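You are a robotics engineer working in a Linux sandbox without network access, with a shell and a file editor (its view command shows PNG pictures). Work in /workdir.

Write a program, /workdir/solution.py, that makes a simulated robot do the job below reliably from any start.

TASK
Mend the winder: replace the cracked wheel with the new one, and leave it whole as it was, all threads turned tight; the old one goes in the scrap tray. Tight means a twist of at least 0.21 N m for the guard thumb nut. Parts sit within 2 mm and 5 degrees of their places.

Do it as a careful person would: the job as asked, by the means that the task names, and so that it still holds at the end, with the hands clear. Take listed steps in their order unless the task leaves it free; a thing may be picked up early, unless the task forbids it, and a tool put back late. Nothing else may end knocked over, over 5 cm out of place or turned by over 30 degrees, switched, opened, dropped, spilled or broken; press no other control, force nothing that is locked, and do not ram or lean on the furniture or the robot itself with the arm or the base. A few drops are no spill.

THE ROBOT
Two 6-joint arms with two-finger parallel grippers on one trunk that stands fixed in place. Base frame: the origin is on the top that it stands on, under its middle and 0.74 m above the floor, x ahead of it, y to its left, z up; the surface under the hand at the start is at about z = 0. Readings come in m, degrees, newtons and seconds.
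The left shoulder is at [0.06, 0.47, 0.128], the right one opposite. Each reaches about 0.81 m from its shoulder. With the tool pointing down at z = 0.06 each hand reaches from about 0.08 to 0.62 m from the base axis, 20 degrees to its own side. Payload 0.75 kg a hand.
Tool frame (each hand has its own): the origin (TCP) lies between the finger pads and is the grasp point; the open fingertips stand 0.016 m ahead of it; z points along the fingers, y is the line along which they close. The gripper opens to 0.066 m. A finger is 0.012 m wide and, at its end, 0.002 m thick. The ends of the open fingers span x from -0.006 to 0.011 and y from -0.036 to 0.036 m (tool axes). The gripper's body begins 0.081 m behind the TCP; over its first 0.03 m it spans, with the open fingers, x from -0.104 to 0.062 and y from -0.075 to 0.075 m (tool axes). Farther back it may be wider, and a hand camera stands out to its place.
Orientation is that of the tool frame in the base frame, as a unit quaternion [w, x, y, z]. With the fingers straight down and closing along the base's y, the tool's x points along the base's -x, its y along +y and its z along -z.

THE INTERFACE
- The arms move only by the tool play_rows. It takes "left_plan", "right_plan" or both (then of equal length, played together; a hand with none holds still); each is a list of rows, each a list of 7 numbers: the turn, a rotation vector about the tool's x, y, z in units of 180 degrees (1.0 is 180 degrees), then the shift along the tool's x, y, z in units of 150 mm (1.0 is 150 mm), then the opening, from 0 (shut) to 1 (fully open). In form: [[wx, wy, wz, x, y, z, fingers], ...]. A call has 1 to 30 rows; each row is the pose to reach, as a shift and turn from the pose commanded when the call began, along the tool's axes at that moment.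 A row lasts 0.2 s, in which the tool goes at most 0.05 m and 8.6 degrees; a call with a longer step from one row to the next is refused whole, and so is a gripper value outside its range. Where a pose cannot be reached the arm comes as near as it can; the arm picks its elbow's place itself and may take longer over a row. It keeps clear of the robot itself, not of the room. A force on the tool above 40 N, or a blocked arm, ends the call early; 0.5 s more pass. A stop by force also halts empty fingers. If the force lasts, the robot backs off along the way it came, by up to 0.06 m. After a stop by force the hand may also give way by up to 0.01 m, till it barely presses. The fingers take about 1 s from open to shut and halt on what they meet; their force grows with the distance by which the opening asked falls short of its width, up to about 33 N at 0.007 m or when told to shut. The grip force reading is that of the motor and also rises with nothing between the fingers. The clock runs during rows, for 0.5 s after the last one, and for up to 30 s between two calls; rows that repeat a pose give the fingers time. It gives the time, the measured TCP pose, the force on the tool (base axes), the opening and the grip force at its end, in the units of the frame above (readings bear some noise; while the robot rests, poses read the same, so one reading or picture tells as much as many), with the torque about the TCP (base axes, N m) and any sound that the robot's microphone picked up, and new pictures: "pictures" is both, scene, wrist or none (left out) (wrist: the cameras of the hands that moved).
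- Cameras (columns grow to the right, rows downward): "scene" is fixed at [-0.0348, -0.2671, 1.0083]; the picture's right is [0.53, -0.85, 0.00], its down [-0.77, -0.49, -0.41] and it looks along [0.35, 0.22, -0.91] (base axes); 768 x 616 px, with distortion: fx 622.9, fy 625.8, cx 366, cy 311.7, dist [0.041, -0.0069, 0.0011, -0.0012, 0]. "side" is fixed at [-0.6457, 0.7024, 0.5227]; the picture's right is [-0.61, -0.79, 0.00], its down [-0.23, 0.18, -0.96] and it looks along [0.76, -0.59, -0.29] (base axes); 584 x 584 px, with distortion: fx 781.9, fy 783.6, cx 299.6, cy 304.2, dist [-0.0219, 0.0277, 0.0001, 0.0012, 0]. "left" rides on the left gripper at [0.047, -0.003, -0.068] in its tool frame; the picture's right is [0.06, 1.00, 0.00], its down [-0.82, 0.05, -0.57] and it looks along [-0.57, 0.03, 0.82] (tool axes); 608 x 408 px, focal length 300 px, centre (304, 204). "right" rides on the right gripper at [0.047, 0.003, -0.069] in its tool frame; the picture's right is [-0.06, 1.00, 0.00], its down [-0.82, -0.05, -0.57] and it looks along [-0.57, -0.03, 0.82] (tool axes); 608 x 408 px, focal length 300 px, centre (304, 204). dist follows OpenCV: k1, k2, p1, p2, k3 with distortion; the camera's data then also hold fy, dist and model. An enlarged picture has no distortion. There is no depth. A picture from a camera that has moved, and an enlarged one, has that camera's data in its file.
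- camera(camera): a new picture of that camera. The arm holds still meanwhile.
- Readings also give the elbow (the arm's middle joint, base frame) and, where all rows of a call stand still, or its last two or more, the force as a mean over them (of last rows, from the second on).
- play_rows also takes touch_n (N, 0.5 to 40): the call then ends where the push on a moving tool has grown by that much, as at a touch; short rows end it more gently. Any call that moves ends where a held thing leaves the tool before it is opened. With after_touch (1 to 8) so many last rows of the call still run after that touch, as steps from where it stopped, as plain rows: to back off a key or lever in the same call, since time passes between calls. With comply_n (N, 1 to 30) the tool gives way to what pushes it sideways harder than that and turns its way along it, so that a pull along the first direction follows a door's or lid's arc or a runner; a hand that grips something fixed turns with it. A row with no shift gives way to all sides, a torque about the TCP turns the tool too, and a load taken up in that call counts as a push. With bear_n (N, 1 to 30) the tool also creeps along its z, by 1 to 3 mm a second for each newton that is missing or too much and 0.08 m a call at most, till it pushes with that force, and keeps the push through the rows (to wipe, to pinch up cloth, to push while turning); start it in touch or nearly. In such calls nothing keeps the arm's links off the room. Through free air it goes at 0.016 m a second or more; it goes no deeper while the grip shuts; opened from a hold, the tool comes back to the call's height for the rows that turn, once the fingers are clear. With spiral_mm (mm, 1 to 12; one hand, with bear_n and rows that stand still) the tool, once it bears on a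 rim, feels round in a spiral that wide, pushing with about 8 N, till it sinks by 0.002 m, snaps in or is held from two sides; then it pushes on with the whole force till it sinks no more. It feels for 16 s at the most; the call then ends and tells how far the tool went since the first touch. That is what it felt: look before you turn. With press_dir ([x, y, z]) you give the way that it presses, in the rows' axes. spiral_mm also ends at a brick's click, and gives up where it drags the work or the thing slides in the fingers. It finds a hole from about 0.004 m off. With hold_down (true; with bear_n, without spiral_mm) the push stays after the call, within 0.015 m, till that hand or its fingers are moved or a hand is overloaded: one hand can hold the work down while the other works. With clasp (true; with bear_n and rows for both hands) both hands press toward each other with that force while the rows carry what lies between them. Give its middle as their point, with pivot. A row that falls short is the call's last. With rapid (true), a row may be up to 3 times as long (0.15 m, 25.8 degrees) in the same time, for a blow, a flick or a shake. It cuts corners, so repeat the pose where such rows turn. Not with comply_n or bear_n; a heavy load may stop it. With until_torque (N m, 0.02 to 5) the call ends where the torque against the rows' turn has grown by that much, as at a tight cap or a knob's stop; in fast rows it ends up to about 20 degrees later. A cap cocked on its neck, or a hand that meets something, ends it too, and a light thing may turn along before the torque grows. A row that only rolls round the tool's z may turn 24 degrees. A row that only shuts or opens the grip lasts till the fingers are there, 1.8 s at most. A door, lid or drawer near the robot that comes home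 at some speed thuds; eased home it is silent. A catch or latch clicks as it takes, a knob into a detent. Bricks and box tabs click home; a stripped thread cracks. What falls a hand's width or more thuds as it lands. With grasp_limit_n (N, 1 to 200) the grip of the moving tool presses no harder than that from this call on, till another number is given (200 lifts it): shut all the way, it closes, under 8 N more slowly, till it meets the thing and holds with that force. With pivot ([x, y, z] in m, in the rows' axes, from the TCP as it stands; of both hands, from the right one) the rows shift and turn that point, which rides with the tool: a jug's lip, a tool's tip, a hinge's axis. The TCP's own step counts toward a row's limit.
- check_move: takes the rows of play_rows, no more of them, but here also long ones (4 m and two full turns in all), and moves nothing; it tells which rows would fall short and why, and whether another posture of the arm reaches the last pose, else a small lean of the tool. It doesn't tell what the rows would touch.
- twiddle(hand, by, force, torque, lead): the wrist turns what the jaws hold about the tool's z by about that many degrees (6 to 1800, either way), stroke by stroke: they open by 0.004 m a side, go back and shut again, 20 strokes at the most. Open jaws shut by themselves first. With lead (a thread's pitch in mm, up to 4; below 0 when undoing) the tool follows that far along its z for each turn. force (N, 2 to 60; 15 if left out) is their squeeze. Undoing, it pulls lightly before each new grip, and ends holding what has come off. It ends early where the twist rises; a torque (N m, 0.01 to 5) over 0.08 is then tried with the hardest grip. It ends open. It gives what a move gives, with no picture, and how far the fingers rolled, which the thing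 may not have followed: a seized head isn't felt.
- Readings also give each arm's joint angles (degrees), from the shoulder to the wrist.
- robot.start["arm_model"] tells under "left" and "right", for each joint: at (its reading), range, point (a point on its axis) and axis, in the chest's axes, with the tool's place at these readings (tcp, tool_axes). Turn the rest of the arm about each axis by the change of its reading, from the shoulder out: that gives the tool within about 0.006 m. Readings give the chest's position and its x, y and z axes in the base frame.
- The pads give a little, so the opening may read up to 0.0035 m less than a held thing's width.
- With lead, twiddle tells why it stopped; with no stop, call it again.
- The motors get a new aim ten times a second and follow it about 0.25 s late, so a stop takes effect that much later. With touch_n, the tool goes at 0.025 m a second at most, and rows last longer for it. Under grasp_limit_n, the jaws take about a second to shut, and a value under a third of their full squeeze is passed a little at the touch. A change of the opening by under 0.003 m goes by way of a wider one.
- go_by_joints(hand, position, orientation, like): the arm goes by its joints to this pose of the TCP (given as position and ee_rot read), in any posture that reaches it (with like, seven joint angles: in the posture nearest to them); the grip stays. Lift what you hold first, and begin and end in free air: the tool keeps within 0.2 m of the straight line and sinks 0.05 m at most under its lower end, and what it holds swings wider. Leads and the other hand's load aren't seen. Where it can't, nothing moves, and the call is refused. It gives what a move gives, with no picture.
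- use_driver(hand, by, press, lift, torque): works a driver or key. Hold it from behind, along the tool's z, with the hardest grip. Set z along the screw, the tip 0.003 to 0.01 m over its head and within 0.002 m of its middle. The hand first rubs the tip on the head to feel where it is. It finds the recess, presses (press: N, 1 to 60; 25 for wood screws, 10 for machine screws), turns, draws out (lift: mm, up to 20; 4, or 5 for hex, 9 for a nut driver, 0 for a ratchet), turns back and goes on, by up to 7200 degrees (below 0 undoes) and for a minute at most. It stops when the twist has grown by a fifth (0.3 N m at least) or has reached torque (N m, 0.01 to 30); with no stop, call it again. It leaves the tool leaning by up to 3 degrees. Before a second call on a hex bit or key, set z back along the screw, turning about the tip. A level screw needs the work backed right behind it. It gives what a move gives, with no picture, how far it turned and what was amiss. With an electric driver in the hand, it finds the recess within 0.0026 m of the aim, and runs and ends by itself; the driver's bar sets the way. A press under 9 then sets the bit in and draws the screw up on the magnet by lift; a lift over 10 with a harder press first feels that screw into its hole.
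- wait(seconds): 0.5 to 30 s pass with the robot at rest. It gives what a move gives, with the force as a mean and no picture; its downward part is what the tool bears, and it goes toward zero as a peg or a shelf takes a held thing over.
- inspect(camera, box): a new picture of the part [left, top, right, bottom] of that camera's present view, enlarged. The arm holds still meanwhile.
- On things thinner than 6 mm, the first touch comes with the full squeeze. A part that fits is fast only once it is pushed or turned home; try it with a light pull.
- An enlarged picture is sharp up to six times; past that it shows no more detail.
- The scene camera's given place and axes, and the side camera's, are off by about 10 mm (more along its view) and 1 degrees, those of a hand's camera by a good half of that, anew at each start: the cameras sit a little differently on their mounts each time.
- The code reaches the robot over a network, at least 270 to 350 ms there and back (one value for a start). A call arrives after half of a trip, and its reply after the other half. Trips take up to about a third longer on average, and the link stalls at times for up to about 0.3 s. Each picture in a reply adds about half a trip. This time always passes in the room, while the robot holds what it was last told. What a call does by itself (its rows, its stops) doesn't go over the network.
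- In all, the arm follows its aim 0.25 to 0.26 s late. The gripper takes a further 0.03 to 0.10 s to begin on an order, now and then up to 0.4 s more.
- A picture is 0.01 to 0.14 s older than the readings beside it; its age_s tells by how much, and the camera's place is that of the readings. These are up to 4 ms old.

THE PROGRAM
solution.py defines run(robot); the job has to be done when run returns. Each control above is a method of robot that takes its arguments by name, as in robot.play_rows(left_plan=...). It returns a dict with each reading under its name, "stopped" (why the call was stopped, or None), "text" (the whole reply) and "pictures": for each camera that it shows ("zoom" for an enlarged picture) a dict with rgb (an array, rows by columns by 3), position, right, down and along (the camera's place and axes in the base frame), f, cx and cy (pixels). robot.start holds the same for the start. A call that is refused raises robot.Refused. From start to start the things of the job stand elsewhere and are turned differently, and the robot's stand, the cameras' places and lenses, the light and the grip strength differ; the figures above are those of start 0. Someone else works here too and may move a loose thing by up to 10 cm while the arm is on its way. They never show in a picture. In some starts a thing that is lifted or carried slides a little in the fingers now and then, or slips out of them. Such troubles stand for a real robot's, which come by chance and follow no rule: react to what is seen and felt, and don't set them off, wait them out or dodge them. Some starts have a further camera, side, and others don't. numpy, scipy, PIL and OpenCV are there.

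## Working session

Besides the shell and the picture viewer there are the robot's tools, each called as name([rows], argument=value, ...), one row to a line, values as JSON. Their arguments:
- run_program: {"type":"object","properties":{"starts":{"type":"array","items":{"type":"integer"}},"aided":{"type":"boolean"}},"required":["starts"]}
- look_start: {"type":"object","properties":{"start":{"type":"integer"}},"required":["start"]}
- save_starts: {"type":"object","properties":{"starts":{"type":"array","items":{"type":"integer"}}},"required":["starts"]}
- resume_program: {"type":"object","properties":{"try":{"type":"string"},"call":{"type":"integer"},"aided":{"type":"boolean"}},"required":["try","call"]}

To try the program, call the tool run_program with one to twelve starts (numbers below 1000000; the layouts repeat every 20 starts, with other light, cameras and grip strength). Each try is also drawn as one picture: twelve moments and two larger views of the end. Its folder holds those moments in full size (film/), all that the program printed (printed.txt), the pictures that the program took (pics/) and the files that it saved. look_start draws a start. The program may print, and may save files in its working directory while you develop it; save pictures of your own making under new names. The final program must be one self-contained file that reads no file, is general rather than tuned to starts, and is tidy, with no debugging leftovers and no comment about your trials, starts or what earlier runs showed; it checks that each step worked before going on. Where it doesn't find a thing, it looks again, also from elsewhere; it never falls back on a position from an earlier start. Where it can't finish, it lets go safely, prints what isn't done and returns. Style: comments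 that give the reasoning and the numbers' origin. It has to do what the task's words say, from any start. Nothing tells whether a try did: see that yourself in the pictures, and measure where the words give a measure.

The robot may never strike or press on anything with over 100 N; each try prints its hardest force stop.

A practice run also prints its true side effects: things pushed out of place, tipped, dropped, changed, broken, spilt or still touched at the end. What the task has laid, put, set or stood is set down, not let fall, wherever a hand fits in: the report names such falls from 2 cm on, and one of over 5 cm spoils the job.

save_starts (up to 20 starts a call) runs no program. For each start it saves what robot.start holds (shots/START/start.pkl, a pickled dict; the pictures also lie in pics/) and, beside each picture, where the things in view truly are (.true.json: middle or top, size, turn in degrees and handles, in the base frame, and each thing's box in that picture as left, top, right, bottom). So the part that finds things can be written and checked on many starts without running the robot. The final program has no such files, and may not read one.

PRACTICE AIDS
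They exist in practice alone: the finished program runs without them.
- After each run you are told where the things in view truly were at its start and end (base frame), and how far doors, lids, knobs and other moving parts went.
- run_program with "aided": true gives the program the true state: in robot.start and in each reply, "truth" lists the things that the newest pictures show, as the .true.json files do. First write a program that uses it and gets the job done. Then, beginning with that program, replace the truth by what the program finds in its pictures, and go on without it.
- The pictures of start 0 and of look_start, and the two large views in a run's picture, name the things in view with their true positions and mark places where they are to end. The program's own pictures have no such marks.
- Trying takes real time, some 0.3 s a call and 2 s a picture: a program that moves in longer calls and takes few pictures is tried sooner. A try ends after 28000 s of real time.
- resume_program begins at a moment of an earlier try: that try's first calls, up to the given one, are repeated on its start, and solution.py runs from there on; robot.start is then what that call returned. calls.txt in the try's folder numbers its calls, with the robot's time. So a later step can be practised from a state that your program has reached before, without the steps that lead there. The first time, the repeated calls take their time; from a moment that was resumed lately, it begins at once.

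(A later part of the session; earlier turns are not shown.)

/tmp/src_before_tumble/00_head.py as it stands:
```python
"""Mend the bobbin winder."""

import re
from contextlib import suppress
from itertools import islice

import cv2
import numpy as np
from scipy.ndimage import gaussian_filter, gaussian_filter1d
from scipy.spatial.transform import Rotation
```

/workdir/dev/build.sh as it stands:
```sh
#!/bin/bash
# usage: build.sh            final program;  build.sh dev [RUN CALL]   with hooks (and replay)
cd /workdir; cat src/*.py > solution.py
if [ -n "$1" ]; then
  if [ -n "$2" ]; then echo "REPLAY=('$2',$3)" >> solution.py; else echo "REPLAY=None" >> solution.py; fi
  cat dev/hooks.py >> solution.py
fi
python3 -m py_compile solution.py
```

```bash
cd /workdir && dev/build.sh dev && cat src/00_head.py src/50_bench.py src/60_job.py
```

```text
"""Mend the bobbin winder.

The spindle carries, from the top, a thumb nut, a guard and the cracked wheel.
The nut is unscrewed, it and the guard are set aside, the cracked wheel is laid
in the scrap tray, and the new wheel, the guard and the nut go back on.

The scene camera finds things roughly, by their colours. The hand's camera then
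fits their known outlines, which gives their poses to a fraction of a millimetre.
Each step looks at its result; after a slip or a miss, the part is sought and
the step begun again. Lengths are in metres and angles in degrees.
"""

import re
from contextlib import suppress
from functools import cached_property
from itertools import islice

import cv2
import numpy as np
from scipy.ndimage import gaussian_filter, gaussian_filter1d
from scipy.spatial.transform import Rotation


# ---------------------------------------------------------------- the bench

ROOM = 0.02  # what the hand keeps from things, where it can: it strays by up to 0.01 m
NEAR = 0.6   # a hand's camera stays under this height, and the scene camera is well above it


def outside(excess):
    """Distance from a solid, given by how much a point exceeds its bounds along each axis."""
    return np.linalg.norm(np.maximum(excess, 0), axis=-1) + np.minimum(excess.max(-1), 0)


def from_box(points, xs, ys, top):
    return outside(np.maximum([xs[0], ys[0], -1] - points, points - [xs[1], ys[1], top]))


def from_post(points, middle, radius, top):
    return outside(np.stack([across(points[..., :2] - middle[:2]) - radius, points[..., 2] - top], -1))


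def patch(middle, half, step):
    """Bench points in a square."""
    steps = np.arange(-half, half + step / 2, step)
    return grid(steps, steps) + at_height(middle, 0)


def ahead(step):
    """Bench points in front of the robot."""
    return grid(np.arange(-0.05, 0.65, step), np.arange(-0.5, 0.5, step))


def standing(pose):
    """The nearest pose that stands flat on the bench."""
    return Pose(at_height(pose.p, 0), spin(bearing(pose.R[:, 0])))


class Bench:
    """What stands where. The first good picture of the winder fixes the frame for all else."""

    def __init__(self, robot, parts):
        self.camera, self.parts = Camera(robot, "scene"), parts
        self.winder = self.leaflet = self.tray = self.overview = None

    # -- finding things

    def find_leaflet(self, view):
        """It stands ahead of the robot and shows its face; seen on edge, a streak of glare would pass for it."""
        spots = ahead(0.014)
        for guess, score in view.candidates(LEAFLET_MARKS, spots[spots[:, 0] > 0.2], range(-60, 61, 5), 8):
            pose, share = view.fit(leaflet_outline, guess, (0.015, 0.015, 0.005), (1, 1, 4))
            if view.pose.p[2] < NEAR:  # an edge or two show, which fit in many ways, so the colours count too
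                share *= score
            if share > 0.5 and angle_between(pose.into(view.pose.p) + [LEAFLET_FOOT, 0, 0], LEAFLET_FACE) < 70:
                return standing(pose)

    def find_winder(self, view):
        """The spool fits at any turn, so what is hidden counts against a pose: a wrong one then gives 0.3 at most."""
        for guess, score in view.candidates([SPOOL_MARK] + WINDER_MARKS, ahead(0.005), range(-180, 180, 5)):
            shown = view.pixels(view.project(guess.out(WINDER_MARKS[0][1])))[2].mean()
            if view.pose.p[2] < NEAR:  # its slant shows by how much the camera's tilt is misread
                pose, share = view.fit(winder_outline, guess, 0.01, 4)
                pose = Pose(view.pose.p, swing(pose.R[:, 2], UP)) @ pose.shifted(-view.pose.p)
            else:
                pose, share = view.fit(winder_outline, guess, (0.005, 0.005, 0.001), (0.3, 0.3, 4))
            if score * share * shown > 0.38:
                return standing(pose)

    def correction(self, view):
        """The move that takes the winder from where a hand's camera shows it to where it is known to stand.

        Only its body is sought: a finger may hide the spool, and the guard would then pass for it.
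        """
        winder, best, fair = self.winder, None, 0.5  # shifted along its length, it gives less than that
        for guess, score in view.candidates(WINDER_MARKS, patch(winder.p, 0.07, 0.003), [bearing(winder.R[:, 0])]):
            found, share = view.fit(winder_outline, guess, 0.01, 4)
            if score * share > fair:
                best, fair = winder @ found.inverse(), score * share
        return best

    def find_tray(self, view):
        for guess, score in view.candidates(TRAY_MARKS, ahead(0.006), range(-90, 90, 10), 2):
            pose, share = view.fit(tray_outline, guess, (0.01, 0.01, 0.005), (1, 1, 8))
            if score > 0.7 and share > 0.35:
                return standing(pose)

    def take_stock(self, view):
        """Tells whether, with this picture, the three large things have been found."""
        if self.winder:
            view.pose = (self.correction(view) or Pose()) @ view.pose
        self.leaflet = self.leaflet or self.find_leaflet(view)
        self.without_leaflet(view)
        self.winder = self.winder or self.find_winder(view)
        self.tray = self.tray or self.find_tray(view)
        return self.leaflet and self.winder and self.tray

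    def without_leaflet(self, view, above=0.0):
        """Its drawings look like the parts."""
        if self.leaflet:
            ends = (-LEAFLET_END, LEAFLET_END)
            view.mask(self.leaflet.out(np.vstack([on_leaflet(ends, (above, LEAFLET_RIDGE)), grid(LEAFLET_FOOT, ends)])))
        return view

    def remember(self, stack):
        """Keep the view of the bench, with the stack painted out, to tell later what has come to lie where."""
        view = self.overview = self.without_leaflet(self.camera.look())
        body = view.colour_at(self.winder.out(border(BODY_X, BODY_Y, BODY_TOP, -0.012)))
        view.fill(view.rgb, np.vstack([part.pose.out(part.hull(0.003)) for part in stack]), body.tolist())

    def without_lookalikes(self, view, part):
        """The grey and black parts that lie about could pass for one another."""
        for other in self.parts:
            if other.name != part.name and other.colour is not red and other.pose and not self.on_spindle(other):
                view.mask(other.pose.out(other.hull(0.003)))
        return self.without_leaflet(view, 0.04 * part.handled)  # what has rolled to its foot is seen against it

    def confirm(self, look, part, guess):
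        """The part's exact pose near this guess, if it is there."""
        pose = part.make_out(lambda *ball: self.without_lookalikes(look(*ball), part), guess)
        if pose and isinstance(part, Tumbled):  # it can't stand in mid-air, or where the spindle does
            aloft = pose.p[2] - part.height - self.ground(pose.p + circle(part.radius), part).max()
            if aloft > 0.015 or across(pose.p - self.winder.p) < 0.006:
                return None
        return pose

    def ground(self, spots, but_part):
        """The height of what a part would lie on at these spots."""
        levels = [BODY_TOP * (from_box(self.winder.into(spots), BODY_X, BODY_Y, 1) < 0),
                  TRAY_FLOOR * (from_box(self.tray.into(spots), TRAY_X, TRAY_Y, 1) < 0)]
        return np.max(levels + [part.pose.p[2] * (across(spots - part.pose.p) < part.radius)
                                for part in self.parts if part.pose and part is not but_part], 0)

    def find_part(self, look, part):
        """Seek the part on the spindle, and wherever it has room to lie but wasn't sought thrice in vain.

        It shows by its colours or, to the scene camera, as something that wasn't there before.
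        Only the latter tells the steel nut from the pale winder, or a tumbled part from other things.
        """
        spots = self.winder.out(grid(np.arange(*SEARCHED_X, 0.002), np.arange(*SEARCHED_Y, 0.002)))
        misses = sum(across(spots - place) < 0.015 for place in part.missed)
        spots = spots[(self.from_leaflet(spots) > 0.004) & (misses < 3)]
        view, cues, guesses = self.without_lookalikes(look(), part), [part.marks], []
        tumbled = isinstance(part, Tumbled)
        if look == self.camera.look:
            view.compare(self.overview)
            fresh = [(changed, np.vstack([circle(k * part.radius) for k in (0.5, 0.9)])), part.marks[0]]
            cues = [fresh] if tumbled else [fresh, part.marks]
        elif tumbled:  # other things stand farther out, and the leaflet's foot is as pale as steel
            spots = spots[(across(spots - self.winder.p) < 0.3) & (self.from_leaflet(spots) > 0.04)]
        if not tumbled:
            perches = self.winder.out(part.perches())
            odds = 1 - 10 * across(perches - self.winder.p)
            guesses = [guess for guess, _ in view.candidates(part.marks, perches, count=1, odds=odds)]
        spots[:, 2] = self.ground(spots, part) + part.height
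        odds = 1 / (1 + 1.5 * across(spots - self.winder.p))
        for marks in cues:
            guesses += [guess for guess, _ in view.candidates(marks, spots, count=20, odds=odds)
                        if self.distances(guess.p, part).min() > 0.002][:4]
        for guess in guesses:
            pose = self.confirm(look, part, guess)
            if pose:
                return pose

    def on_spindle(self, part):
        return across(part.pose.p - self.winder.p) < 0.004

    def in_tray(self, part):
        inside = from_box(self.tray.into(part.pose.p), TRAY_X, TRAY_Y, 1) < -TRAY_WALL
        return inside and part.pose.p[2] < TRAY_RIM + 0.006  # lying across the rim, it would be 0.013 m above it

    # -- keeping clear of them

    def from_leaflet(self, points):
        leaf = self.leaflet.into(points)
        return np.maximum((leaf + [LEAFLET_FOOT, 0, 0]) @ LEAFLET_FACE,
                          from_box(leaf, (-LEAFLET_FOOT, LEAFLET_FOOT), (-LEAFLET_END, LEAFLET_END), LEAFLET_RIDGE))

    def distances(self, points, but_part=None):
        """From each solid to the points."""
        w, t = self.winder.into(points), self.tray.into(points)
        tray = from_box(t, TRAY_X, TRAY_Y, 1)
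        solids = [from_box(w, BODY_X, BODY_Y, BODY_TOP),
                  from_box(w, (-0.013, 0.013), np.add(BODY_Y, (-0.022, 0.022)), 0.008),  # its screwed-down lugs
                  from_post(w, SPOOL, SPOOL_RADIUS, 0.098), from_post(w, BOBBIN, BOBBIN_RADIUS, 0.068),
                  from_post(w, (0, 0), 0.004, SPINDLE_TIP), from_post(w, (0.022, 0), 0.002, 0.062),  # a brass pin
                  outside(np.stack([np.maximum(tray, -tray - TRAY_WALL), t[..., 2] - TRAY_RIM], -1)),
                  self.from_leaflet(points) - 0.008,  # it is light, and seen only from afar
                  from_post(points, (0, 0), 0.045, 0.06), from_post(points, (0, 0), 0.03, 1),  # the robot's trunk
                  from_post(points, (0.06, 0.47), 0.11, 0.05), from_post(points, (0.06, -0.47), 0.11, 0.05)]
        return np.array(solids + [from_post(points, part.pose.p, part.radius, part.pose.p[2])
                                  for part in self.parts if part.pose and part is not but_part])

    def crowding(self, poses, points, but_part=None):
        """For a body in each of these poses: 0 if it has room all round, 1 for each thing it touches, or more."""
        nearest = self.distances(np.array([pose.out(points) for pose in poses]), but_part).min(-1)
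        return (np.maximum(1 - nearest / ROOM, 0) ** 2 + 200 * np.maximum(-nearest, 0)).sum(0)

    def near_wall(self, elbows):
        """The like for an elbow, which is 0.09 m wide."""
        gaps = self.winder.into(elbows)[:, 1] - WALL_Y - 0.045
        return np.maximum(1 - gaps / ROOM, 0) ** 2

    def free_spots(self, part, arms):
        """Places on the bare bench that these arms reach, with room round the part; the best first."""
        spots = patch(self.winder.p, 0.3, 0.01)
        room = self.distances(spots + UP * 0.01, part).min(0) - part.radius
        spots, room = spots[room > 0.012], room[room > 0.012]
        wanted = 0.08 if part.upside_down or isinstance(part, Tumbled) else 0.04  # a leaning hand needs more
        bare = self.overview.scan([(wood, np.vstack([circle(0.015), circle(0.035), circle(0.055)]))], spots)
        cost = across(spots - self.winder.p) + 3 * np.maximum(wanted - room, 0) + 0.5 * (1 - bare)
        cost += 2 * np.maximum(0.16 - across(spots), 0)  # nearer the trunk, the hand can't turn every way
        cost += 0.1 * sum(across(spots - rest) < 0.05 for rest in part.rests)  # for a new grip, a new place
        for arm in arms:  # each keeps to its own side, which leaves the middle free for handing over
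            cost += 2 * np.maximum(across(spots - arm.shoulder) - 0.45, 0)
        offered = []
        for spot in spots[np.argsort(cost)]:
            if (spot[0] > 0 and all(across(spot - other) > 0.03 for other in offered)
                    and all(arm.reaches(spot + UP * 0.09) and across(spot - arm.shoulder) > 0.25 for arm in arms)):
                offered.append(spot)
                yield spot

# ---------------------------------------------------------------- the job

HOVER = 0.05       # above a grasp: the part is in full view, and the fingers clear the spindle
CEILING = 0.35     # higher up, the wrist can't bend far enough to point the fingers down
SIGHT_YAW = -30    # to the winder: the camera sees three of its edges and the spool, and the fingers miss the pin
TRIES = 20         # at one thing, before giving up: enough for each arm to come at it in several ways
TIGHT = 0.21       # N m, as asked
TIGHTEN_TO = 0.33  # half as much again, as the twist is only reckoned from the motor's torque
# A bore finds the spindle's chamfered tip from 2 mm off. If it doesn't, the aim is varied by as
# much: first along the camera's line of sight (the tool's x), which the camera judges worst.
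AIMS = 0.002 * np.array([(0, 0, 0), (1, 0, 0), (-1, 0, 0), (0, 1, 0), (0, -1, 0), (1.5, 1, 0), (1.5, -1, 0),
                         (-1.5, 1, 0), (-1.5, -1, 0)])


class Job:
    def __init__(self, robot):
        self.arms = [Arm(robot, "left"), Arm(robot, "right")]
        self.arm = None  # the one at work
        self.upset = False  # whether something has gone wrong since a part was last fitted
        self.approaches = 0  # how often a part has been gone for since one was last lifted
        self.nut, self.guard = Nut(), Guard()
        self.old, self.new = Wheel("cracked wheel", old_tyre), Wheel("new wheel", new_tyre)
        self.bench = Bench(robot, [self.nut, self.guard, self.old, self.new])

    # -- getting about

    def home(self, arm):
        """High over the arm's own side of the bench, out of the scene camera's way."""
        return pointing_down((0.27, 0.45 * np.sign(arm.shoulder[1]), 0.31), 0)

    def over_spindle(self, height):
        return at_height(self.bench.winder.p, height)

    def body(self):
        """Points on the hand and on what it holds."""
        arm = self.arm
< truncated lines 279-503 >
...                  shape.forget()
            elif self.unscrew() if shape is self.nut and self.bench.on_spindle(shape) else self.grasp(shape):
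                return self.lift(shape)
            else:
                self.back_off(shape.pose.p[2] + HOVER)
        raise Trouble(f"the {part.name} can't be grasped")

    def grasp(self, part):
        """Lower the open fingers round the part, with a look before they pass its top and one at the end."""
        arm = self.arm
        arm.open(part.opening)
        grasp = self.tool_to_grasp(part)
        if angle_between(grasp.R[:, 0], arm.tool.R[:, 0]) > 15:
            self.travel(grasp.shifted(UP * HOVER))
        for above, within in ((0.018, 0.007), (0.0, 0.005)):
            goal = grasp.shifted(UP * above)
            arm.centre(goal, 0.002)
            arm.lower(goal)
            expected = part.pose.p
            if not self.see(part, within):
                return False
            grasp = grasp.shifted(part.pose.p - expected)
        arm.settle(grasp)
        return arm.tool.p[2] < grasp.p[2] + 0.004 and arm.shut_on(part)

    def lift(self, part):
        """Take the gripped part clear of where it lay; first away from another one, which it would drag along."""
        arm, lay = self.arm, part.pose.p
        clear = SPINDLE_TIP + 0.012 if self.bench.on_spindle(part) else lay[2] + 0.015
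        arm.load, part.pose, part.missed, self.approaches = part, None, [], 0
        for each in self.arms:
            each.snags.clear()
        for other in self.bench.parts:
            if other.pose and other.radius < across(lay - other.pose.p) < other.radius + part.radius + 0.003:
                arm.centre(arm.tool.shifted(0.006 * unit(at_height(lay - other.pose.p, 0))), 0.002)
        try:
            self.rise(arm.tool.p[2] + clear - (arm.tool @ arm.held).out(part.hull(0))[:, 2].min())
        except Mishap:
            if arm.load:  # what doesn't come is let go, not forced
                arm.open(part.opening)
            raise

    def back_off(self, height):
        """Let go of anything but the load, and rise."""
        arm = self.arm
        arm.snags.append(arm.tool)
        if not arm.load:
            arm.open(min(max(arm.opening, 0.03) + 0.008, FULL_OPENING))
        self.rise(height)
        # Where the hand has given way, so has its aim; in free air, they lie close together.
        arm.aim = Pose(arm.read.p + np.clip(arm.aim.p - arm.read.p, -0.008, 0.008), arm.aim.R)

    def measure_load(self):
        """See how the part sits in the fingers, where it may have slid and tilted."""
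        arm, part = self.arm, self.arm.load
        view = arm.look(arm.tool.out(arm.held.p), 1.7 * part.radius)
        view.pose = arm.mount
        for doubt in (1, 1.6):
            shift = np.array([0.005, 0.0025, 0.005]) * doubt  # the pads keep it from shifting along their closing line
            held, share = view.fit(part.outline, arm.held, shift, (5 * doubt, 5 * doubt, 0.1), snap=True)
            if share > 0.55:
                arm.held = held
                return

    def put_down(self, part, p):
        """Set the held part down with its foot at p. Tells whether it met the ground there and was let go."""
        arm = self.arm
        height = -part.level(arm.held).into(arm.held.out(part.hull(0)))[:, 2].min()
        goal = self.tool_to_put(part, p + UP * height, worst=1)
        self.travel(goal.shifted(UP * 0.035))
        arm.lower(goal.shifted(UP * 0.012))
        early = arm.sink(goal.p[2], 4)
        if early < 0.01:
            arm.open(part.opening)
        else:  # it has slid unseen; or something lies there, and the next try will put this right again
            arm.held = arm.held.shifted(-UP * early @ arm.tool.R)
        self.rise(goal.p[2] + HOVER)
        return not arm.load

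    def put_down_nearby(self, part, arms):
        for spot in islice(self.bench.free_spots(part, arms), 12):
            with suppress(OutOfReach):
                if self.put_down(part, spot):
                    part.rests.append(spot)
                    return
        raise Trouble(f"the {part.name} can't be set down")

    def set_aside(self, part, arms=None):
        self.measure_load()
        self.put_down_nearby(part, arms or [self.arm])
        return self.see(part, 0.15) and not self.bench.on_spindle(part)

    def turn_up(self, part):
        """Set a part down with its top face as nearly up as may be: from upside down on its rim, from there flat."""
        arm = self.arm
        if arm.load is part:
            arm.load, part.upside_down = part.tumbled, False
            arm.held = arm.held @ Pose(-UP * part.height / 2, FINGERS_DOWN)
        self.put_down_nearby(part.tumbled, [arm])
        part.tumbled.topple()

    def scrap(self, part):
        """Set the held part down in the tray, which may have been moved since it was last seen."""
        bench, expected = self.bench, self.bench.tray.p
        # The camera sees past the held part only on its own side of the fingers.
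        tool = self.tool_to_put(part, expected + UP * 0.02)
        self.travel(Pose(at_height(expected + 0.025 * tool.R[:, 0], 0.125), tool.R))
        tray = bench.find_tray(self.view_past_parts()) or bench.find_tray(bench.camera.look())
        if not tray:
            self.set_aside(part)
            bench.tray = self.search("the tray", lambda look: bench.find_tray(look()))
            return False
        bench.tray = tray
        self.measure_load()
        if across(tray.p - expected) > 0.02 or not self.put_down(part, tray.p + UP * TRAY_FLOOR):
            return False
        return self.see(part, 0.03) and bench.in_tray(part)

    def guard_in_place(self):
        """Past the held nut, only part of the guard shows, which places it to 0.006 m."""
        self.sight()
        seen = self.bench.confirm(self.arm.look, self.guard, self.guard.pose)
        return seen and np.linalg.norm(seen.p - self.guard.pose.p) < 0.008

    def slip_on(self, part, top):
        """Put the held part over the spindle and down, till its top face is at that height. Tells whether it went."""
        arm, place, travel = self.arm, self.over_spindle(top), SPINDLE_TIP + part.bore - top
        self.measure_load()
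        self.travel(self.tool_to_put(part, place).shifted(UP * (travel + part.height - part.bore + 0.018)))
        if part is self.nut and self.upset and not self.guard_in_place():
            self.set_aside(part)
            self.bring(self.guard, self.spindle, self.fit_on)
            return False
        for aim in AIMS:
            for above in (0.012, 0.005):
                self.sight()
                self.measure_load()
                seated = self.tool_to_put(part, place)
                entry = seated.shifted(UP * (travel + above))
                arm.centre(entry, 0.003)
                arm.lower(entry)
            arm.centre(entry.shifted(entry.R @ aim), 0.0006)
            left, before = arm.sink(seated.p[2], 6), np.inf
            while 0.003 < left < before - 0.005:  # it rests on the tip, or it binds
                arm.wiggle()
                left, before = arm.sink(seated.p[2], 10), left
            if left <= 0.003:
                arm.open(part.opening)
                part.pose = Pose(place)
                return True
            self.rise(entry.p[2] + 0.01)
        self.set_aside(part)  # for a new grip
        return False

    def fit_on(self, part):
        if not self.slip_on(part, part.seated_top):
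            return False
        self.arm.draw_up(Pose(self.over_spindle(part.seated_top + 0.016), self.arm.tool.R))  # the fingertips' length
        self.rise(part.seated_top + HOVER - 0.02)
        self.upset = False
        return self.see(part, 0.002)

    def bring(self, part, target, put):
        """Carry the part to target(), where put(part) lays it and tells whether it is right."""
        for _ in range(TRIES):
            try:
                if not (self.arm and self.arm.load):
                    if part is self.old and self.bench.in_tray(self.locate(part)):
                        return  # it has slipped into the tray, or was not seen there at once
                    self.pick(part, target())
                arm = self.arm
                leaning = angle_between(arm.held.R[:, 2], -UP) > ASKEW
                if arm.load is not part or part.upside_down and leaning:
                    self.turn_up(part)
                elif self.arm_for(target(), arm.tool.p) is not arm and not arm.reaches(self.working_point(target())):
                    self.set_aside(part, self.arms)  # for the other arm to take
                elif part.upside_down or leaning:
                    self.set_aside(part)  # for a better grip
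                elif put(part):
                    return
            except Mishap as mishap:
                print(f"{mishap}; trying again")
                self.upset = True
                part.tumbled.forget()  # it may have rolled, or have been something else
                self.back_off(np.clip(self.arm.tool.p[2] + 0.02, 0.08, 0.16))
        raise Trouble(f"the {part.name} doesn't get to its place")

    # -- the nut

    def thread_left(self):
        return self.nut.pose.p[2] - self.nut.seated_top

    def grip_nut(self, roll):
        """Let go of the nut, roll the wrist to that angle, see where the nut is and take a new grip."""
        arm, nut = self.arm, self.nut
        arm.open(nut.opening - 0.003)
        arm.twist(roll - arm.roll(arm.read))
        nut.pose = self.bench.confirm(arm.look, nut, nut.pose) or nut.pose
        arm.settle(Pose(nut.pose.p + UP * nut.bite, upright(arm.tool.R)))
        if not arm.shut_on(nut):
            raise Mishap("the fingers missed the nut")

    def turn_nut(self, degrees, **options):
        """One stroke, in which the hand follows the thread. Tells whether the nut ran freely."""
        arm, nut = self.arm, self.nut
        before = arm.roll(arm.read)
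        rise = np.clip(PITCH * degrees / 360, -max(self.thread_left(), 0), max(THREAD_TRAVEL - self.thread_left(), 0))
        free = arm.twist(degrees, rise, **options)
        nut.pose = nut.pose.shifted(UP * rise * (arm.roll(arm.read) - before) / degrees)
        return free

    def comes_off(self):
        """Whether a light pull lifts the gripped nut."""
        arm = self.arm
        before = arm.tool.p[2]
        arm.shift(UP * 0.022, step=0.004, touch_n=12)
        return arm.tool.p[2] > before + 0.004

    def unscrew(self):
        arm = self.arm
        self.grip_nut(arm.roll(arm.read))
        first, last = arm.roll_range()
        for _ in range(30):
            self.grip_nut(first)
            near_end = self.nut.upside_down or self.thread_left() > THREAD_TRAVEL - 0.002
            self.turn_nut(last - first)
            if near_end and self.comes_off():
                return True
        raise Trouble("the nut doesn't come off")

    def screw_on(self, nut):
        arm = self.arm
        if not self.slip_on(nut, nut.seated_top + THREAD_TRAVEL):
            return False
        last, first = arm.roll_range()
        for stroke in range(30):
            self.grip_nut(first)
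            if stroke < 3 and self.thread_left() < 0.003 and self.comes_off():
                nut.upside_down = True  # only then does it slide down past the thread
                self.lift(nut)
                return False
            if self.thread_left() > THREAD_TRAVEL - 0.0005:
                arm.shift(-UP * 0.002)  # a light push lets the thread catch
            if self.turn_nut(last - first, until_torque=0.14) and arm.moment < 0.14:
                continue
            if self.thread_left() > 0.003:  # it binds before it is home: never force a thread
                self.turn_nut(first - arm.roll(arm.read))
            elif self.tighten(first, last):
                self.rise(nut.seated_top + HOVER)
                return True
        raise Trouble("the nut doesn't get tight")

    def tighten(self, first, last):
        """Turn the seated nut on in small steps. Tells whether it then bears the twist asked for, with a margin."""
        arm, nut = self.arm, self.nut
        # The wrist's own friction is read with open fingers, in the same way of turning.
        arm.open(nut.opening - 0.003)
        arm.twist(min(first, last + 230) - arm.roll(arm.read))
        friction = []
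        for _ in range(3):
            arm.twist(-5, rest=3)
            friction.append(arm.moment)
        self.grip_nut(arm.roll(arm.read))
        twists, borne = [0.0], 0.0
        while arm.roll(arm.aim) > last + 5 and borne < TIGHTEN_TO:
            arm.twist(-5, rest=3)
            twists.append(arm.moment - np.mean(friction))
            borne = max(borne, np.mean(twists[-2:]), twists[-1] - 0.06)  # a single reading may be that far off
        arm.open(nut.opening)
        print(f"the nut bears {borne:.2f} N m")
        return borne > 1.25 * TIGHT

    # -- all of it

    def check(self):
        """With the hands away, see that the cracked wheel is still in the tray, and put it back if it isn't."""
        bench, old = self.bench, self.old
        for look in self.lookouts():  # the robot's mast may hide it from the scene camera
            bench.tray = bench.find_tray(look()) or bench.tray
            old.pose = bench.find_part(look, old)
            if old.pose:
                break
        self.bring(old, self.tray, self.scrap)

    def spindle(self):
        return self.bench.winder.p

    def tray(self):
        return self.bench.tray.p

    def steps(self):
        return [("see what stands where", self.survey),
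                ("unscrew the thumb nut", lambda: self.bring(self.nut, self.spindle, self.set_aside)),
                ("take off the guard", lambda: self.bring(self.guard, self.spindle, self.set_aside)),
                ("put the cracked wheel in the tray", lambda: self.bring(self.old, self.tray, self.scrap)),
                ("fit the new wheel", lambda: self.bring(self.new, self.spindle, self.fit_on)),
                ("fit the guard", lambda: self.bring(self.guard, self.spindle, self.fit_on)),
                ("screw the nut on tight", lambda: self.bring(self.nut, self.spindle, self.screw_on)),
                ("look it all over", self.check)]

    def withdraw(self):
        """Set down what is still held, let go and take the hand away."""
        arm = self.arm
        if arm:
            if arm.load:
                self.put_down_nearby(arm.load, [arm])
            self.back_off(0.14)
            self.park()


def run(robot):
    job = Job(robot)
    steps = job.steps()
    try:
        while steps:
            steps[0][1]()
            print("done:", steps.pop(0)[0])
    except (Trouble, robot.Refused) as trouble:
        print(f"stopped, as {trouble}. Not done:", "; ".join(name for name, _ in steps))
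    try:
        job.withdraw()
    except (Trouble, robot.Refused) as trouble:
        print(f"the hand can't withdraw, as {trouble}")
```

run_program(starts=[1035,2096,229,234,2136,2044,2088], aided=true)

```text
start 1035: the program ran to its end; ended at 627 s after 425 calls; force stops 0; side effects: none; picture: runs/046_start1035/film.png
truly, at the start (base frame, m): new wheel middle [0.15, 0.278, 0.007], turned -144.0 degrees; wheel guard middle [0.145, 0.08, 0.059], turned -90.0 degrees; guard thumb nut middle [0.145, 0.08, 0.079], turned -90.0 degrees; scrap tray top [0.125, -0.16, 0.004], turned -90.0 degrees; flask cup middle [0.465, -0.46, 0.232], turned -90.0 degrees; vacuum flask middle [0.465, -0.46, 0.127], turned -90.0 degrees; leaflet middle [0.373, 0.154, 0.133], turned -85.0 degrees
truly, at the end (base frame, m): new wheel middle [0.145, 0.081, 0.058], turned -136.0 degrees; wheel guard middle [0.145, 0.079, 0.059], turned -111.0 degrees; guard thumb nut middle [0.145, 0.08, 0.079], turned 74.0 degrees; cracked wheel middle [0.132, -0.159, 0.011], turned -67.0 degrees; scrap tray top [0.125, -0.16, 0.004], turned -90.0 degrees; flask cup middle [0.465, -0.46, 0.232], turned -90.0 degrees; vacuum flask middle [0.465, -0.46, 0.127], turned -90.0 degrees; calculator middle [0.415, 0.62, 0.01], turned -100.0 degrees; leaflet middle [0.373, 0.154, 0.133], turned -85.0 degrees; scrap tray middle [0.125, -0.16, 0.013], turned -90.0 degrees
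the nut bears 0.40 N m
real s 735

start 2096: the program ran to its end; ended at 822 s after 504 calls; force stops 0; side effects: none; picture: runs/046_start2096/film.png
truly, at the start (base frame, m): new wheel middle [0.072, 0.254, 0.007], turned -90.0 degrees; wheel guard middle [0.145, 0.08, 0.059], turned -90.0 degrees; guard thumb nut middle [0.145, 0.08, 0.079], turned -90.0 degrees; flask cup middle [0.465, -0.46, 0.232], turned -90.0 degrees; vacuum flask middle [0.465, -0.46, 0.127], turned -90.0 degrees; calculator middle [0.415, 0.62, 0.01], turned -100.0 degrees; leaflet middle [0.376, 0.089, 0.133], turned -89.0 degrees
truly, at the end (base frame, m): new wheel middle [0.145, 0.08, 0.058], turned -23.0 degrees; wheel guard middle [0.145, 0.08, 0.059], turned -104.0 degrees; guard thumb nut middle [0.145, 0.08, 0.079], turned 57.0 degrees; cracked wheel middle [0.124, -0.154, 0.011], turned -66.0 degrees; scrap tray top [0.126, -0.151, 0.004], turned -90.0 degrees; flask cup middle [0.465, -0.46, 0.232], turned -90.0 degrees; vacuum flask middle [0.465, -0.46, 0.127], turned -90.0 degrees; calculator middle [0.415, 0.62, 0.01], turned -100.0 degrees; leaflet middle [0.376, 0.089, 0.133], turned -89.0 degrees
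the nut bears 0.37 N m
real s 928

start 229: the program ran to its end; ended at 669 s after 437 calls; force stops 0; side effects: none; picture: runs/046_start229/film.png
truly, at the start (base frame, m): new wheel middle [0.32, 0.324, 0.007], turned -133.0 degrees; wheel guard middle [0.245, 0.08, 0.059], turned -90.0 degrees; guard thumb nut middle [0.245, 0.08, 0.079], turned -90.0 degrees; scrap tray top [0.225, -0.16, 0.004], turned -90.0 degrees; leaflet middle [0.473, 0.049, 0.133], turned -101.0 degrees; scrap tray middle [0.225, -0.16, 0.013], turned -90.0 degrees; calculator middle [0.515, 0.62, 0.01], turned -100.0 degrees
truly, at the end (base frame, m): new wheel middle [0.245, 0.08, 0.058], turned -128.0 degrees; wheel guard middle [0.245, 0.079, 0.059], turned -109.0 degrees; guard thumb nut middle [0.245, 0.08, 0.079], turned 63.0 degrees; cracked wheel middle [0.223, -0.158, 0.011], turned -73.0 degrees; scrap tray top [0.225, -0.16, 0.004], turned -90.0 degrees; flask cup middle [0.565, -0.46, 0.232], turned -90.0 degrees; vacuum flask middle [0.565, -0.46, 0.127], turned -90.0 degrees; calculator middle [0.515, 0.62, 0.01], turned -100.0 degrees; scrap tray middle [0.225, -0.16, 0.013], turned -90.0 degrees
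the nut bears 0.41 N m
real s 752

start 234: the program ran to its end; ended at 665 s after 443 calls; force stops 0; side effects: none; picture: runs/046_start234/film.png
truly, at the start (base frame, m): new wheel middle [0.125, 0.104, 0.007], turned -17.0 degrees; wheel guard middle [0.245, -0.07, 0.059], turned -90.0 degrees; guard thumb nut middle [0.245, -0.07, 0.079], turned -90.0 degrees; scrap tray top [0.225, -0.31, 0.004], turned -90.0 degrees; leaflet middle [0.484, 0.017, 0.133], turned -86.0 degrees; scrap tray middle [0.225, -0.31, 0.013], turned -90.0 degrees; flask cup middle [0.565, -0.61, 0.232], turned -90.0 degrees
truly, at the end (base frame, m): new wheel middle [0.245, -0.07, 0.058], turned -42.0 degrees; wheel guard middle [0.244, -0.07, 0.059], turned -88.0 degrees; guard thumb nut middle [0.245, -0.07, 0.079], turned -133.0 degrees; cracked wheel middle [0.222, -0.309, 0.011], turned -59.0 degrees; scrap tray top [0.225, -0.31, 0.004], turned -90.0 degrees; scrap tray middle [0.225, -0.31, 0.013], turned -90.0 degrees; flask cup middle [0.565, -0.61, 0.232], turned -90.0 degrees; vacuum flask middle [0.565, -0.61, 0.127], turned -90.0 degrees
the nut bears 0.36 N m
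real s 772

start 2136: the program ran to its end; ended at 682 s after 463 calls; force stops 0; side effects: none; picture: runs/046_start2136/film.png
truly, at the start (base frame, m): new wheel middle [0.072, 0.254, 0.007], turned -90.0 degrees; wheel guard middle [0.145, 0.08, 0.059], turned -90.0 degrees; guard thumb nut middle [0.145, 0.08, 0.079], turned -90.0 degrees; scrap tray top [0.125, -0.16, 0.004], turned -90.0 degrees; flask cup middle [0.465, -0.46, 0.232], turned -90.0 degrees; vacuum flask middle [0.465, -0.46, 0.127], turned -90.0 degrees; leaflet middle [0.376, 0.089, 0.133], turned -89.0 degrees; calculator middle [0.415, 0.62, 0.01], turned -100.0 degrees
truly, at the end (base frame, m): new wheel middle [0.145, 0.08, 0.058], turned -30.0 degrees; wheel guard middle [0.145, 0.08, 0.059], turned 170.0 degrees; guard thumb nut middle [0.145, 0.08, 0.079], turned 77.0 degrees; cracked wheel middle [0.119, -0.16, 0.011], turned -57.0 degrees; scrap tray top [0.125, -0.16, 0.004], turned -90.0 degrees; flask cup middle [0.465, -0.46, 0.232], turned -90.0 degrees; vacuum flask middle [0.465, -0.46, 0.127], turned -90.0 degrees; calculator middle [0.415, 0.62, 0.01], turned -100.0 degrees; scrap tray middle [0.125, -0.16, 0.013], turned -90.0 degrees
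the thumb nut slipped out of the fingers; trying again
the nut bears 0.50 N m
real s 749

start 2044: the program ran to its end; ended at 606 s after 402 calls; force stops 0; side effects: none; picture: runs/046_start2044/film.png
truly, at the start (base frame, m): new wheel middle [0.169, 0.259, 0.007], turned -157.0 degrees; wheel guard middle [0.145, -0.02, 0.059], turned -90.0 degrees; guard thumb nut middle [0.145, -0.02, 0.079], turned -90.0 degrees; scrap tray top [0.125, -0.26, 0.004], turned -90.0 degrees; leaflet middle [0.369, 0.083, 0.133], turned -78.0 degrees; scrap tray middle [0.125, -0.26, 0.013], turned -90.0 degrees; flask cup middle [0.465, -0.56, 0.232], turned -90.0 degrees
truly, at the end (base frame, m): new wheel middle [0.145, -0.02, 0.058], turned 122.0 degrees; wheel guard middle [0.145, -0.021, 0.059], turned 154.0 degrees; guard thumb nut middle [0.145, -0.02, 0.079], turned -166.0 degrees; cracked wheel middle [0.125, -0.257, 0.011], turned -61.0 degrees; scrap tray top [0.125, -0.259, 0.004], turned -90.0 degrees; flask cup middle [0.465, -0.56, 0.232], turned -90.0 degrees; vacuum flask middle [0.465, -0.56, 0.127], turned -90.0 degrees; scrap tray middle [0.125, -0.259, 0.013], turned -90.0 degrees; leaflet middle [0.369, 0.083, 0.133], turned -78.0 degrees
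the nut bears 0.40 N m
real s 683

start 2088: the program ran to its end; ended at 651 s after 424 calls; force stops 0; side effects: none; picture: runs/046_start2088/film.png
truly, at the start (base frame, m): new wheel middle [0.171, 0.244, 0.007], turned 51.0 degrees; wheel guard middle [0.145, 0.03, 0.059], turned -90.0 degrees; guard thumb nut middle [0.145, 0.03, 0.079], turned -90.0 degrees; scrap tray top [0.125, -0.21, 0.004], turned -90.0 degrees; leaflet middle [0.374, -0.009, 0.133], turned -83.0 degrees; scrap tray middle [0.125, -0.21, 0.013], turned -90.0 degrees
truly, at the end (base frame, m): new wheel middle [0.145, 0.03, 0.058], turned 87.0 degrees; wheel guard middle [0.145, 0.029, 0.059], turned -149.0 degrees; guard thumb nut middle [0.145, 0.03, 0.079], turned 157.0 degrees; cracked wheel middle [0.122, -0.21, 0.011], turned -61.0 degrees; scrap tray top [0.125, -0.209, 0.004], turned -90.0 degrees; flask cup middle [0.465, -0.51, 0.232], turned -90.0 degrees; vacuum flask middle [0.465, -0.51, 0.127], turned -90.0 degrees; scrap tray middle [0.125, -0.209, 0.013], turned -90.0 degrees
the nut bears 0.35 N m
real s 731
```

```bash
cd /workdir && ls runs/046_start2096 | head -20 && cat dev/hooks.py && cat dev/tr.py && grep -n -i "tray\|done" runs/046_start2096/printed.txt | head -40
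```

```text
calls.txt
film
film.png
fits.pkl
log.pkl
pics
printed.txt
solution.py
trace.txt


# ======================= development hooks =======================
import pickle, time, glob, traceback, sys
np.set_printoptions(precision=4, suppress=True, linewidth=220)
LOG=[]; TRACE=open('trace.txt','w'); FITS=[]
def mm(v): return np.round(np.asarray(v)*1000,1)
def say(*a): print(*a,file=TRACE,flush=True)
_print=print
def print(*a,**k):
    if 'file' in k: return _print(*a,**k)
    say('##',*a)
    if not str(a[0]).startswith('done') and a[0]!=LAST[0]: _print(*a)
    LAST[0]=a[0]
LAST=[None]
def pack(r):
    r=dict(r); r['pictures']={k:{**{a:b for a,b in p.items() if a!='rgb'},'png':cv2.imencode('.png',p['rgb'])[1]} for k,p in (r.get('pictures') or {}).items()}
    return r
def unpack(r):
    r=dict(r); r['pictures']={k:{**p,'rgb':cv2.imdecode(p['png'],1)} for k,p in r['pictures'].items()}
    return r
def where():
    names=[f.name for f in traceback.extract_stack() if f.name not in ('<module>','<lambda>','run','_run','call','where','wrapped','play','<listcomp>','fit') and f.filename==__file__]
    return '>'.join(names[-3:])
class Spy:
    def __init__(s,robot):
        s._r=robot; s.start=robot.start; s.Refused=robot.Refused; s.n=0; s.truth={}; s.queue=[]
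        if REPLAY:
            old=pickle.load(open(glob.glob('/workdir/runs/%s*/log.pkl'%REPLAY[0])[0],'rb'))
            s.start=unpack(old[0]['r']); s.queue=old[1:REPLAY[1]+1]
        LOG.append(dict(n=0,call='start',r=pack(s.start))); s.keep(s.start)
    def keep(s,r):
        for t in r.get('truth') or []:
            if 'centre' in t: s.truth[t['name']]={**t,'n':s.n}
    def __getattr__(s,name):
        def call(**kw):
            if s.queue:
                l=s.queue.pop(0); assert l['call']==name,('replay differs',l['n'],l['call'],name); r=unpack(l['r'])
            else: r=getattr(s._r,name)(**kw)
            s.n+=1; s.keep(r); LOG.append(dict(n=s.n,call=name,kw=kw,r=pack(r),where=where()))
            if name=='play_rows':
                a=[a for a in JOB.arms if a.side+'_plan' in kw][0]; sd=a.side; W=JOB.bench.winder
                p=np.array(r[sd+'_position'])+a.shift_error-(W.p if W else 0)
                more=[l for l in r['text'].split('\n') if l and not l.startswith(('left_','right_','left joints','right joints','chest','time','stopped'))]
                say('%4d %s %5.0f %s'%(s.n,sd[0],r['time'],where()),len(kw[sd+'_plan']),'p',*mm(p),'lag',*mm(a.aim.p-a.read.p).round().astype(int),'F',*r[sd+'_force'],'M',r[sd+'_moment'][2],'o',round(r[sd+'_opening']*1000,1),(r['stopped'] or '')[:150],*more)
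            if name=='check_move' and 'short' in r['text']: say('%4d    check %s'%(s.n,where()),re.sub(r'(\d+, )+',lambda m:m[0].split()[0]+'..',r['text'])[:140])
            return r
        return call
TRUE={'thumb nut':'guard thumb nut','guard':'wheel guard','cracked wheel':'cracked wheel','new wheel':'new wheel'}
def truth_of(part):
    t=SPY.truth.get(TRUE[part.name]); 
    if not t or t['n']<SPY.n-1 or SPY.spindle is None: return None
    return np.array(t['centre'])+UP*part.height/2-SPY.spindle, t.get('tilt')
_fit=View.fit
def fit(self,outline,guess,sd,td,snap=False):
    pose,share=_fit(self,outline,guess,sd,td,snap)
    part=[p for p in JOB.bench.parts if p.outline==outline]; kind=part[0].name if part else outline.__name__; more=''
    if part and JOB.bench.winder:
        inhand=where().endswith('measure_load'); P=JOB.arm.tool@pose if inhand else pose; t=truth_of(part[0])
        more='at %s tilt %.1f'%(mm(P.p-JOB.bench.winder.p),angle_between(P.R[:,2],UP))+(' ERR %s truetilt %s'%(mm(P.p-JOB.bench.winder.p-t[0]),t[1]) if t else '')+(' held %s'%mm(pose.p) if inhand else '')
    say('%4d    fit %s %s share %.2f moved %s %s'%(SPY.n,where(),kind,share,mm(pose.p-guess.p),np.round(np.degrees(rotvec_of(pose.R@guess.R.T)),1)),more)
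    FITS.append(dict(n=SPY.n,kind=kind,where=where(),cam=(self.pose.p,self.pose.R),guess=(guess.p,guess.R),got=(pose.p,pose.R),share=share,sd=sd,td=td,snap=snap,mask=cv2.imencode('.png',self.masked)[1],truth=part and truth_of(part[0]),W=JOB.bench.winder and (JOB.bench.winder.p,JOB.bench.winder.R),tool=JOB.arm and (JOB.arm.tool.p,JOB.arm.tool.R),opening=JOB.arm and JOB.arm.opening))
    return pose,share
View.fit=fit
_mo=Tumbled.make_out
def make_out(self,look,guess):
    V=[]; S=[]
    def lk(*a): V.append(look(*a)); return V[-1]
    pose=_mo(self,lk,guess); t=SPY.truth.get(TRUE[self.name]); v=V[0]; P=pose or guess
    true=t and np.array(t['centre'])-SPY.spindle+JOB.bench.winder.p
    say('%4d    fit %s tumbled %s'%(SPY.n,where(),self.name),'%.2f'%v.agreement(self.outline,pose)[0] if pose else 'none','at',mm(P.p-JOB.bench.winder.p).round(),'t%.0f y%.0f'%(angle_between(P.R[:,2],UP),bearing(P.R[:,2])%180),*(('ERR',mm(P.p-true).round(),'true',t['tilt'],(t['yaw']+90)%180) if t else ()))
    FITS.append(dict(n=SPY.n,kind='tumbled '+self.name,where=where(),cam=(v.pose.p,v.pose.R),guess=(guess.p,guess.R),got=(P.p,P.R),share=float(bool(pose)),mask=cv2.imencode('.png',v.masked)[1],truth=t and (true,t['tilt'],t['yaw']),W=(JOB.bench.winder.p,JOB.bench.winder.R)))
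    return pose
Tumbled.make_out=make_out
_cand=View.candidates
def candidates(self,*a,**k):
    c=_cand(self,*a,**k); say('%4d    scan %s'%(SPY.n,where()),[round(float(s),2) for _,s in c][:6]); return c
View.candidates=candidates
_init=Job.__init__
def init(self,robot):
    global JOB; JOB=self; _init(self,robot)
Job.__init__=init
_run=run
def run(robot):
    global SPY
    SPY=Spy(robot); g=SPY.truth.get('wheel guard'); SPY.spindle=at_height(g['centre'],0) if g else None; t=time.time()
    try: _run(SPY)
    except Exception: _print(traceback.format_exc()[-900:]); say(traceback.format_exc())
    finally:
        pickle.dump(LOG,open('log.pkl','wb')); pickle.dump(FITS,open('fits.pkl','wb')); _print('real s',round(time.time()-t))
# tr.py RUN from to [moves] : compact trace, the best fit of each picture only
import sys,re,glob
L=open(glob.glob('/workdir/runs/%s*/trace.txt'%sys.argv[1].replace(':','_start'))[0]).read().split('\n'); a,b=map(int,sys.argv[2:4]); moves=len(sys.argv)>4
n=0; out=[]; best={}
def ints(s): return re.sub(r'-?\d+\.\d*',lambda m:str(int(round(float(m[0])))),s)
for l in L:
    m=re.match(r'\s*(\d+) ',l)
    if m: n=int(m[1])
    if not a<=n<=b: continue
    if l.startswith('##'): out.append(l[:70]); continue
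    if ' fit ' in l:
        if 'tumbled' in l:
            if ' none ' not in l: out.append('%d T '%n+re.sub(r'\s+',' ',l.split('tumbled')[1]).replace('.]',']').replace('. ',' '))
            continue
        s=re.search(r'(\S+ ?\S*) share ([\d.]+)',l); kind=s[1].split()[-1]; sh=float(s[2])
        if sh<0.45 or 'winder' in kind and not moves or 'measure_load' in l and not moves: continue
        t='%d %s %.2f %s'%(n,kind[:6],sh,re.sub(r'\s+',' ',ints(l.split(' at ')[1] if ' at ' in l else '')).replace('truetilt','tt').replace('tilt ','t').replace('[ ','[').replace(' ]',']'))
        if (n,kind) in best:
            i,old=best[n,kind]
            if sh-0.15*(not re.search(r' t[0-3] ',t))>old: out[i]=t; best[n,kind]=i,sh
        else: best[n,kind]=len(out),sh; out.append(t)
    elif re.match(r'\s*\d+ [lr] ',l) and (moves or 'STOP' in l and 'sink' not in l or 'shut_on' in l or 'reach' in l):
        w=l.split(); out.append('%d %s %s %s'%(n,w[1],'>'.join(w[3].split('>')[-2:]),ints(' '.join(w[5:17]))+' o'+w[20]+' '+' '.join(w[21:27])))
print('\n'.join(out))
```

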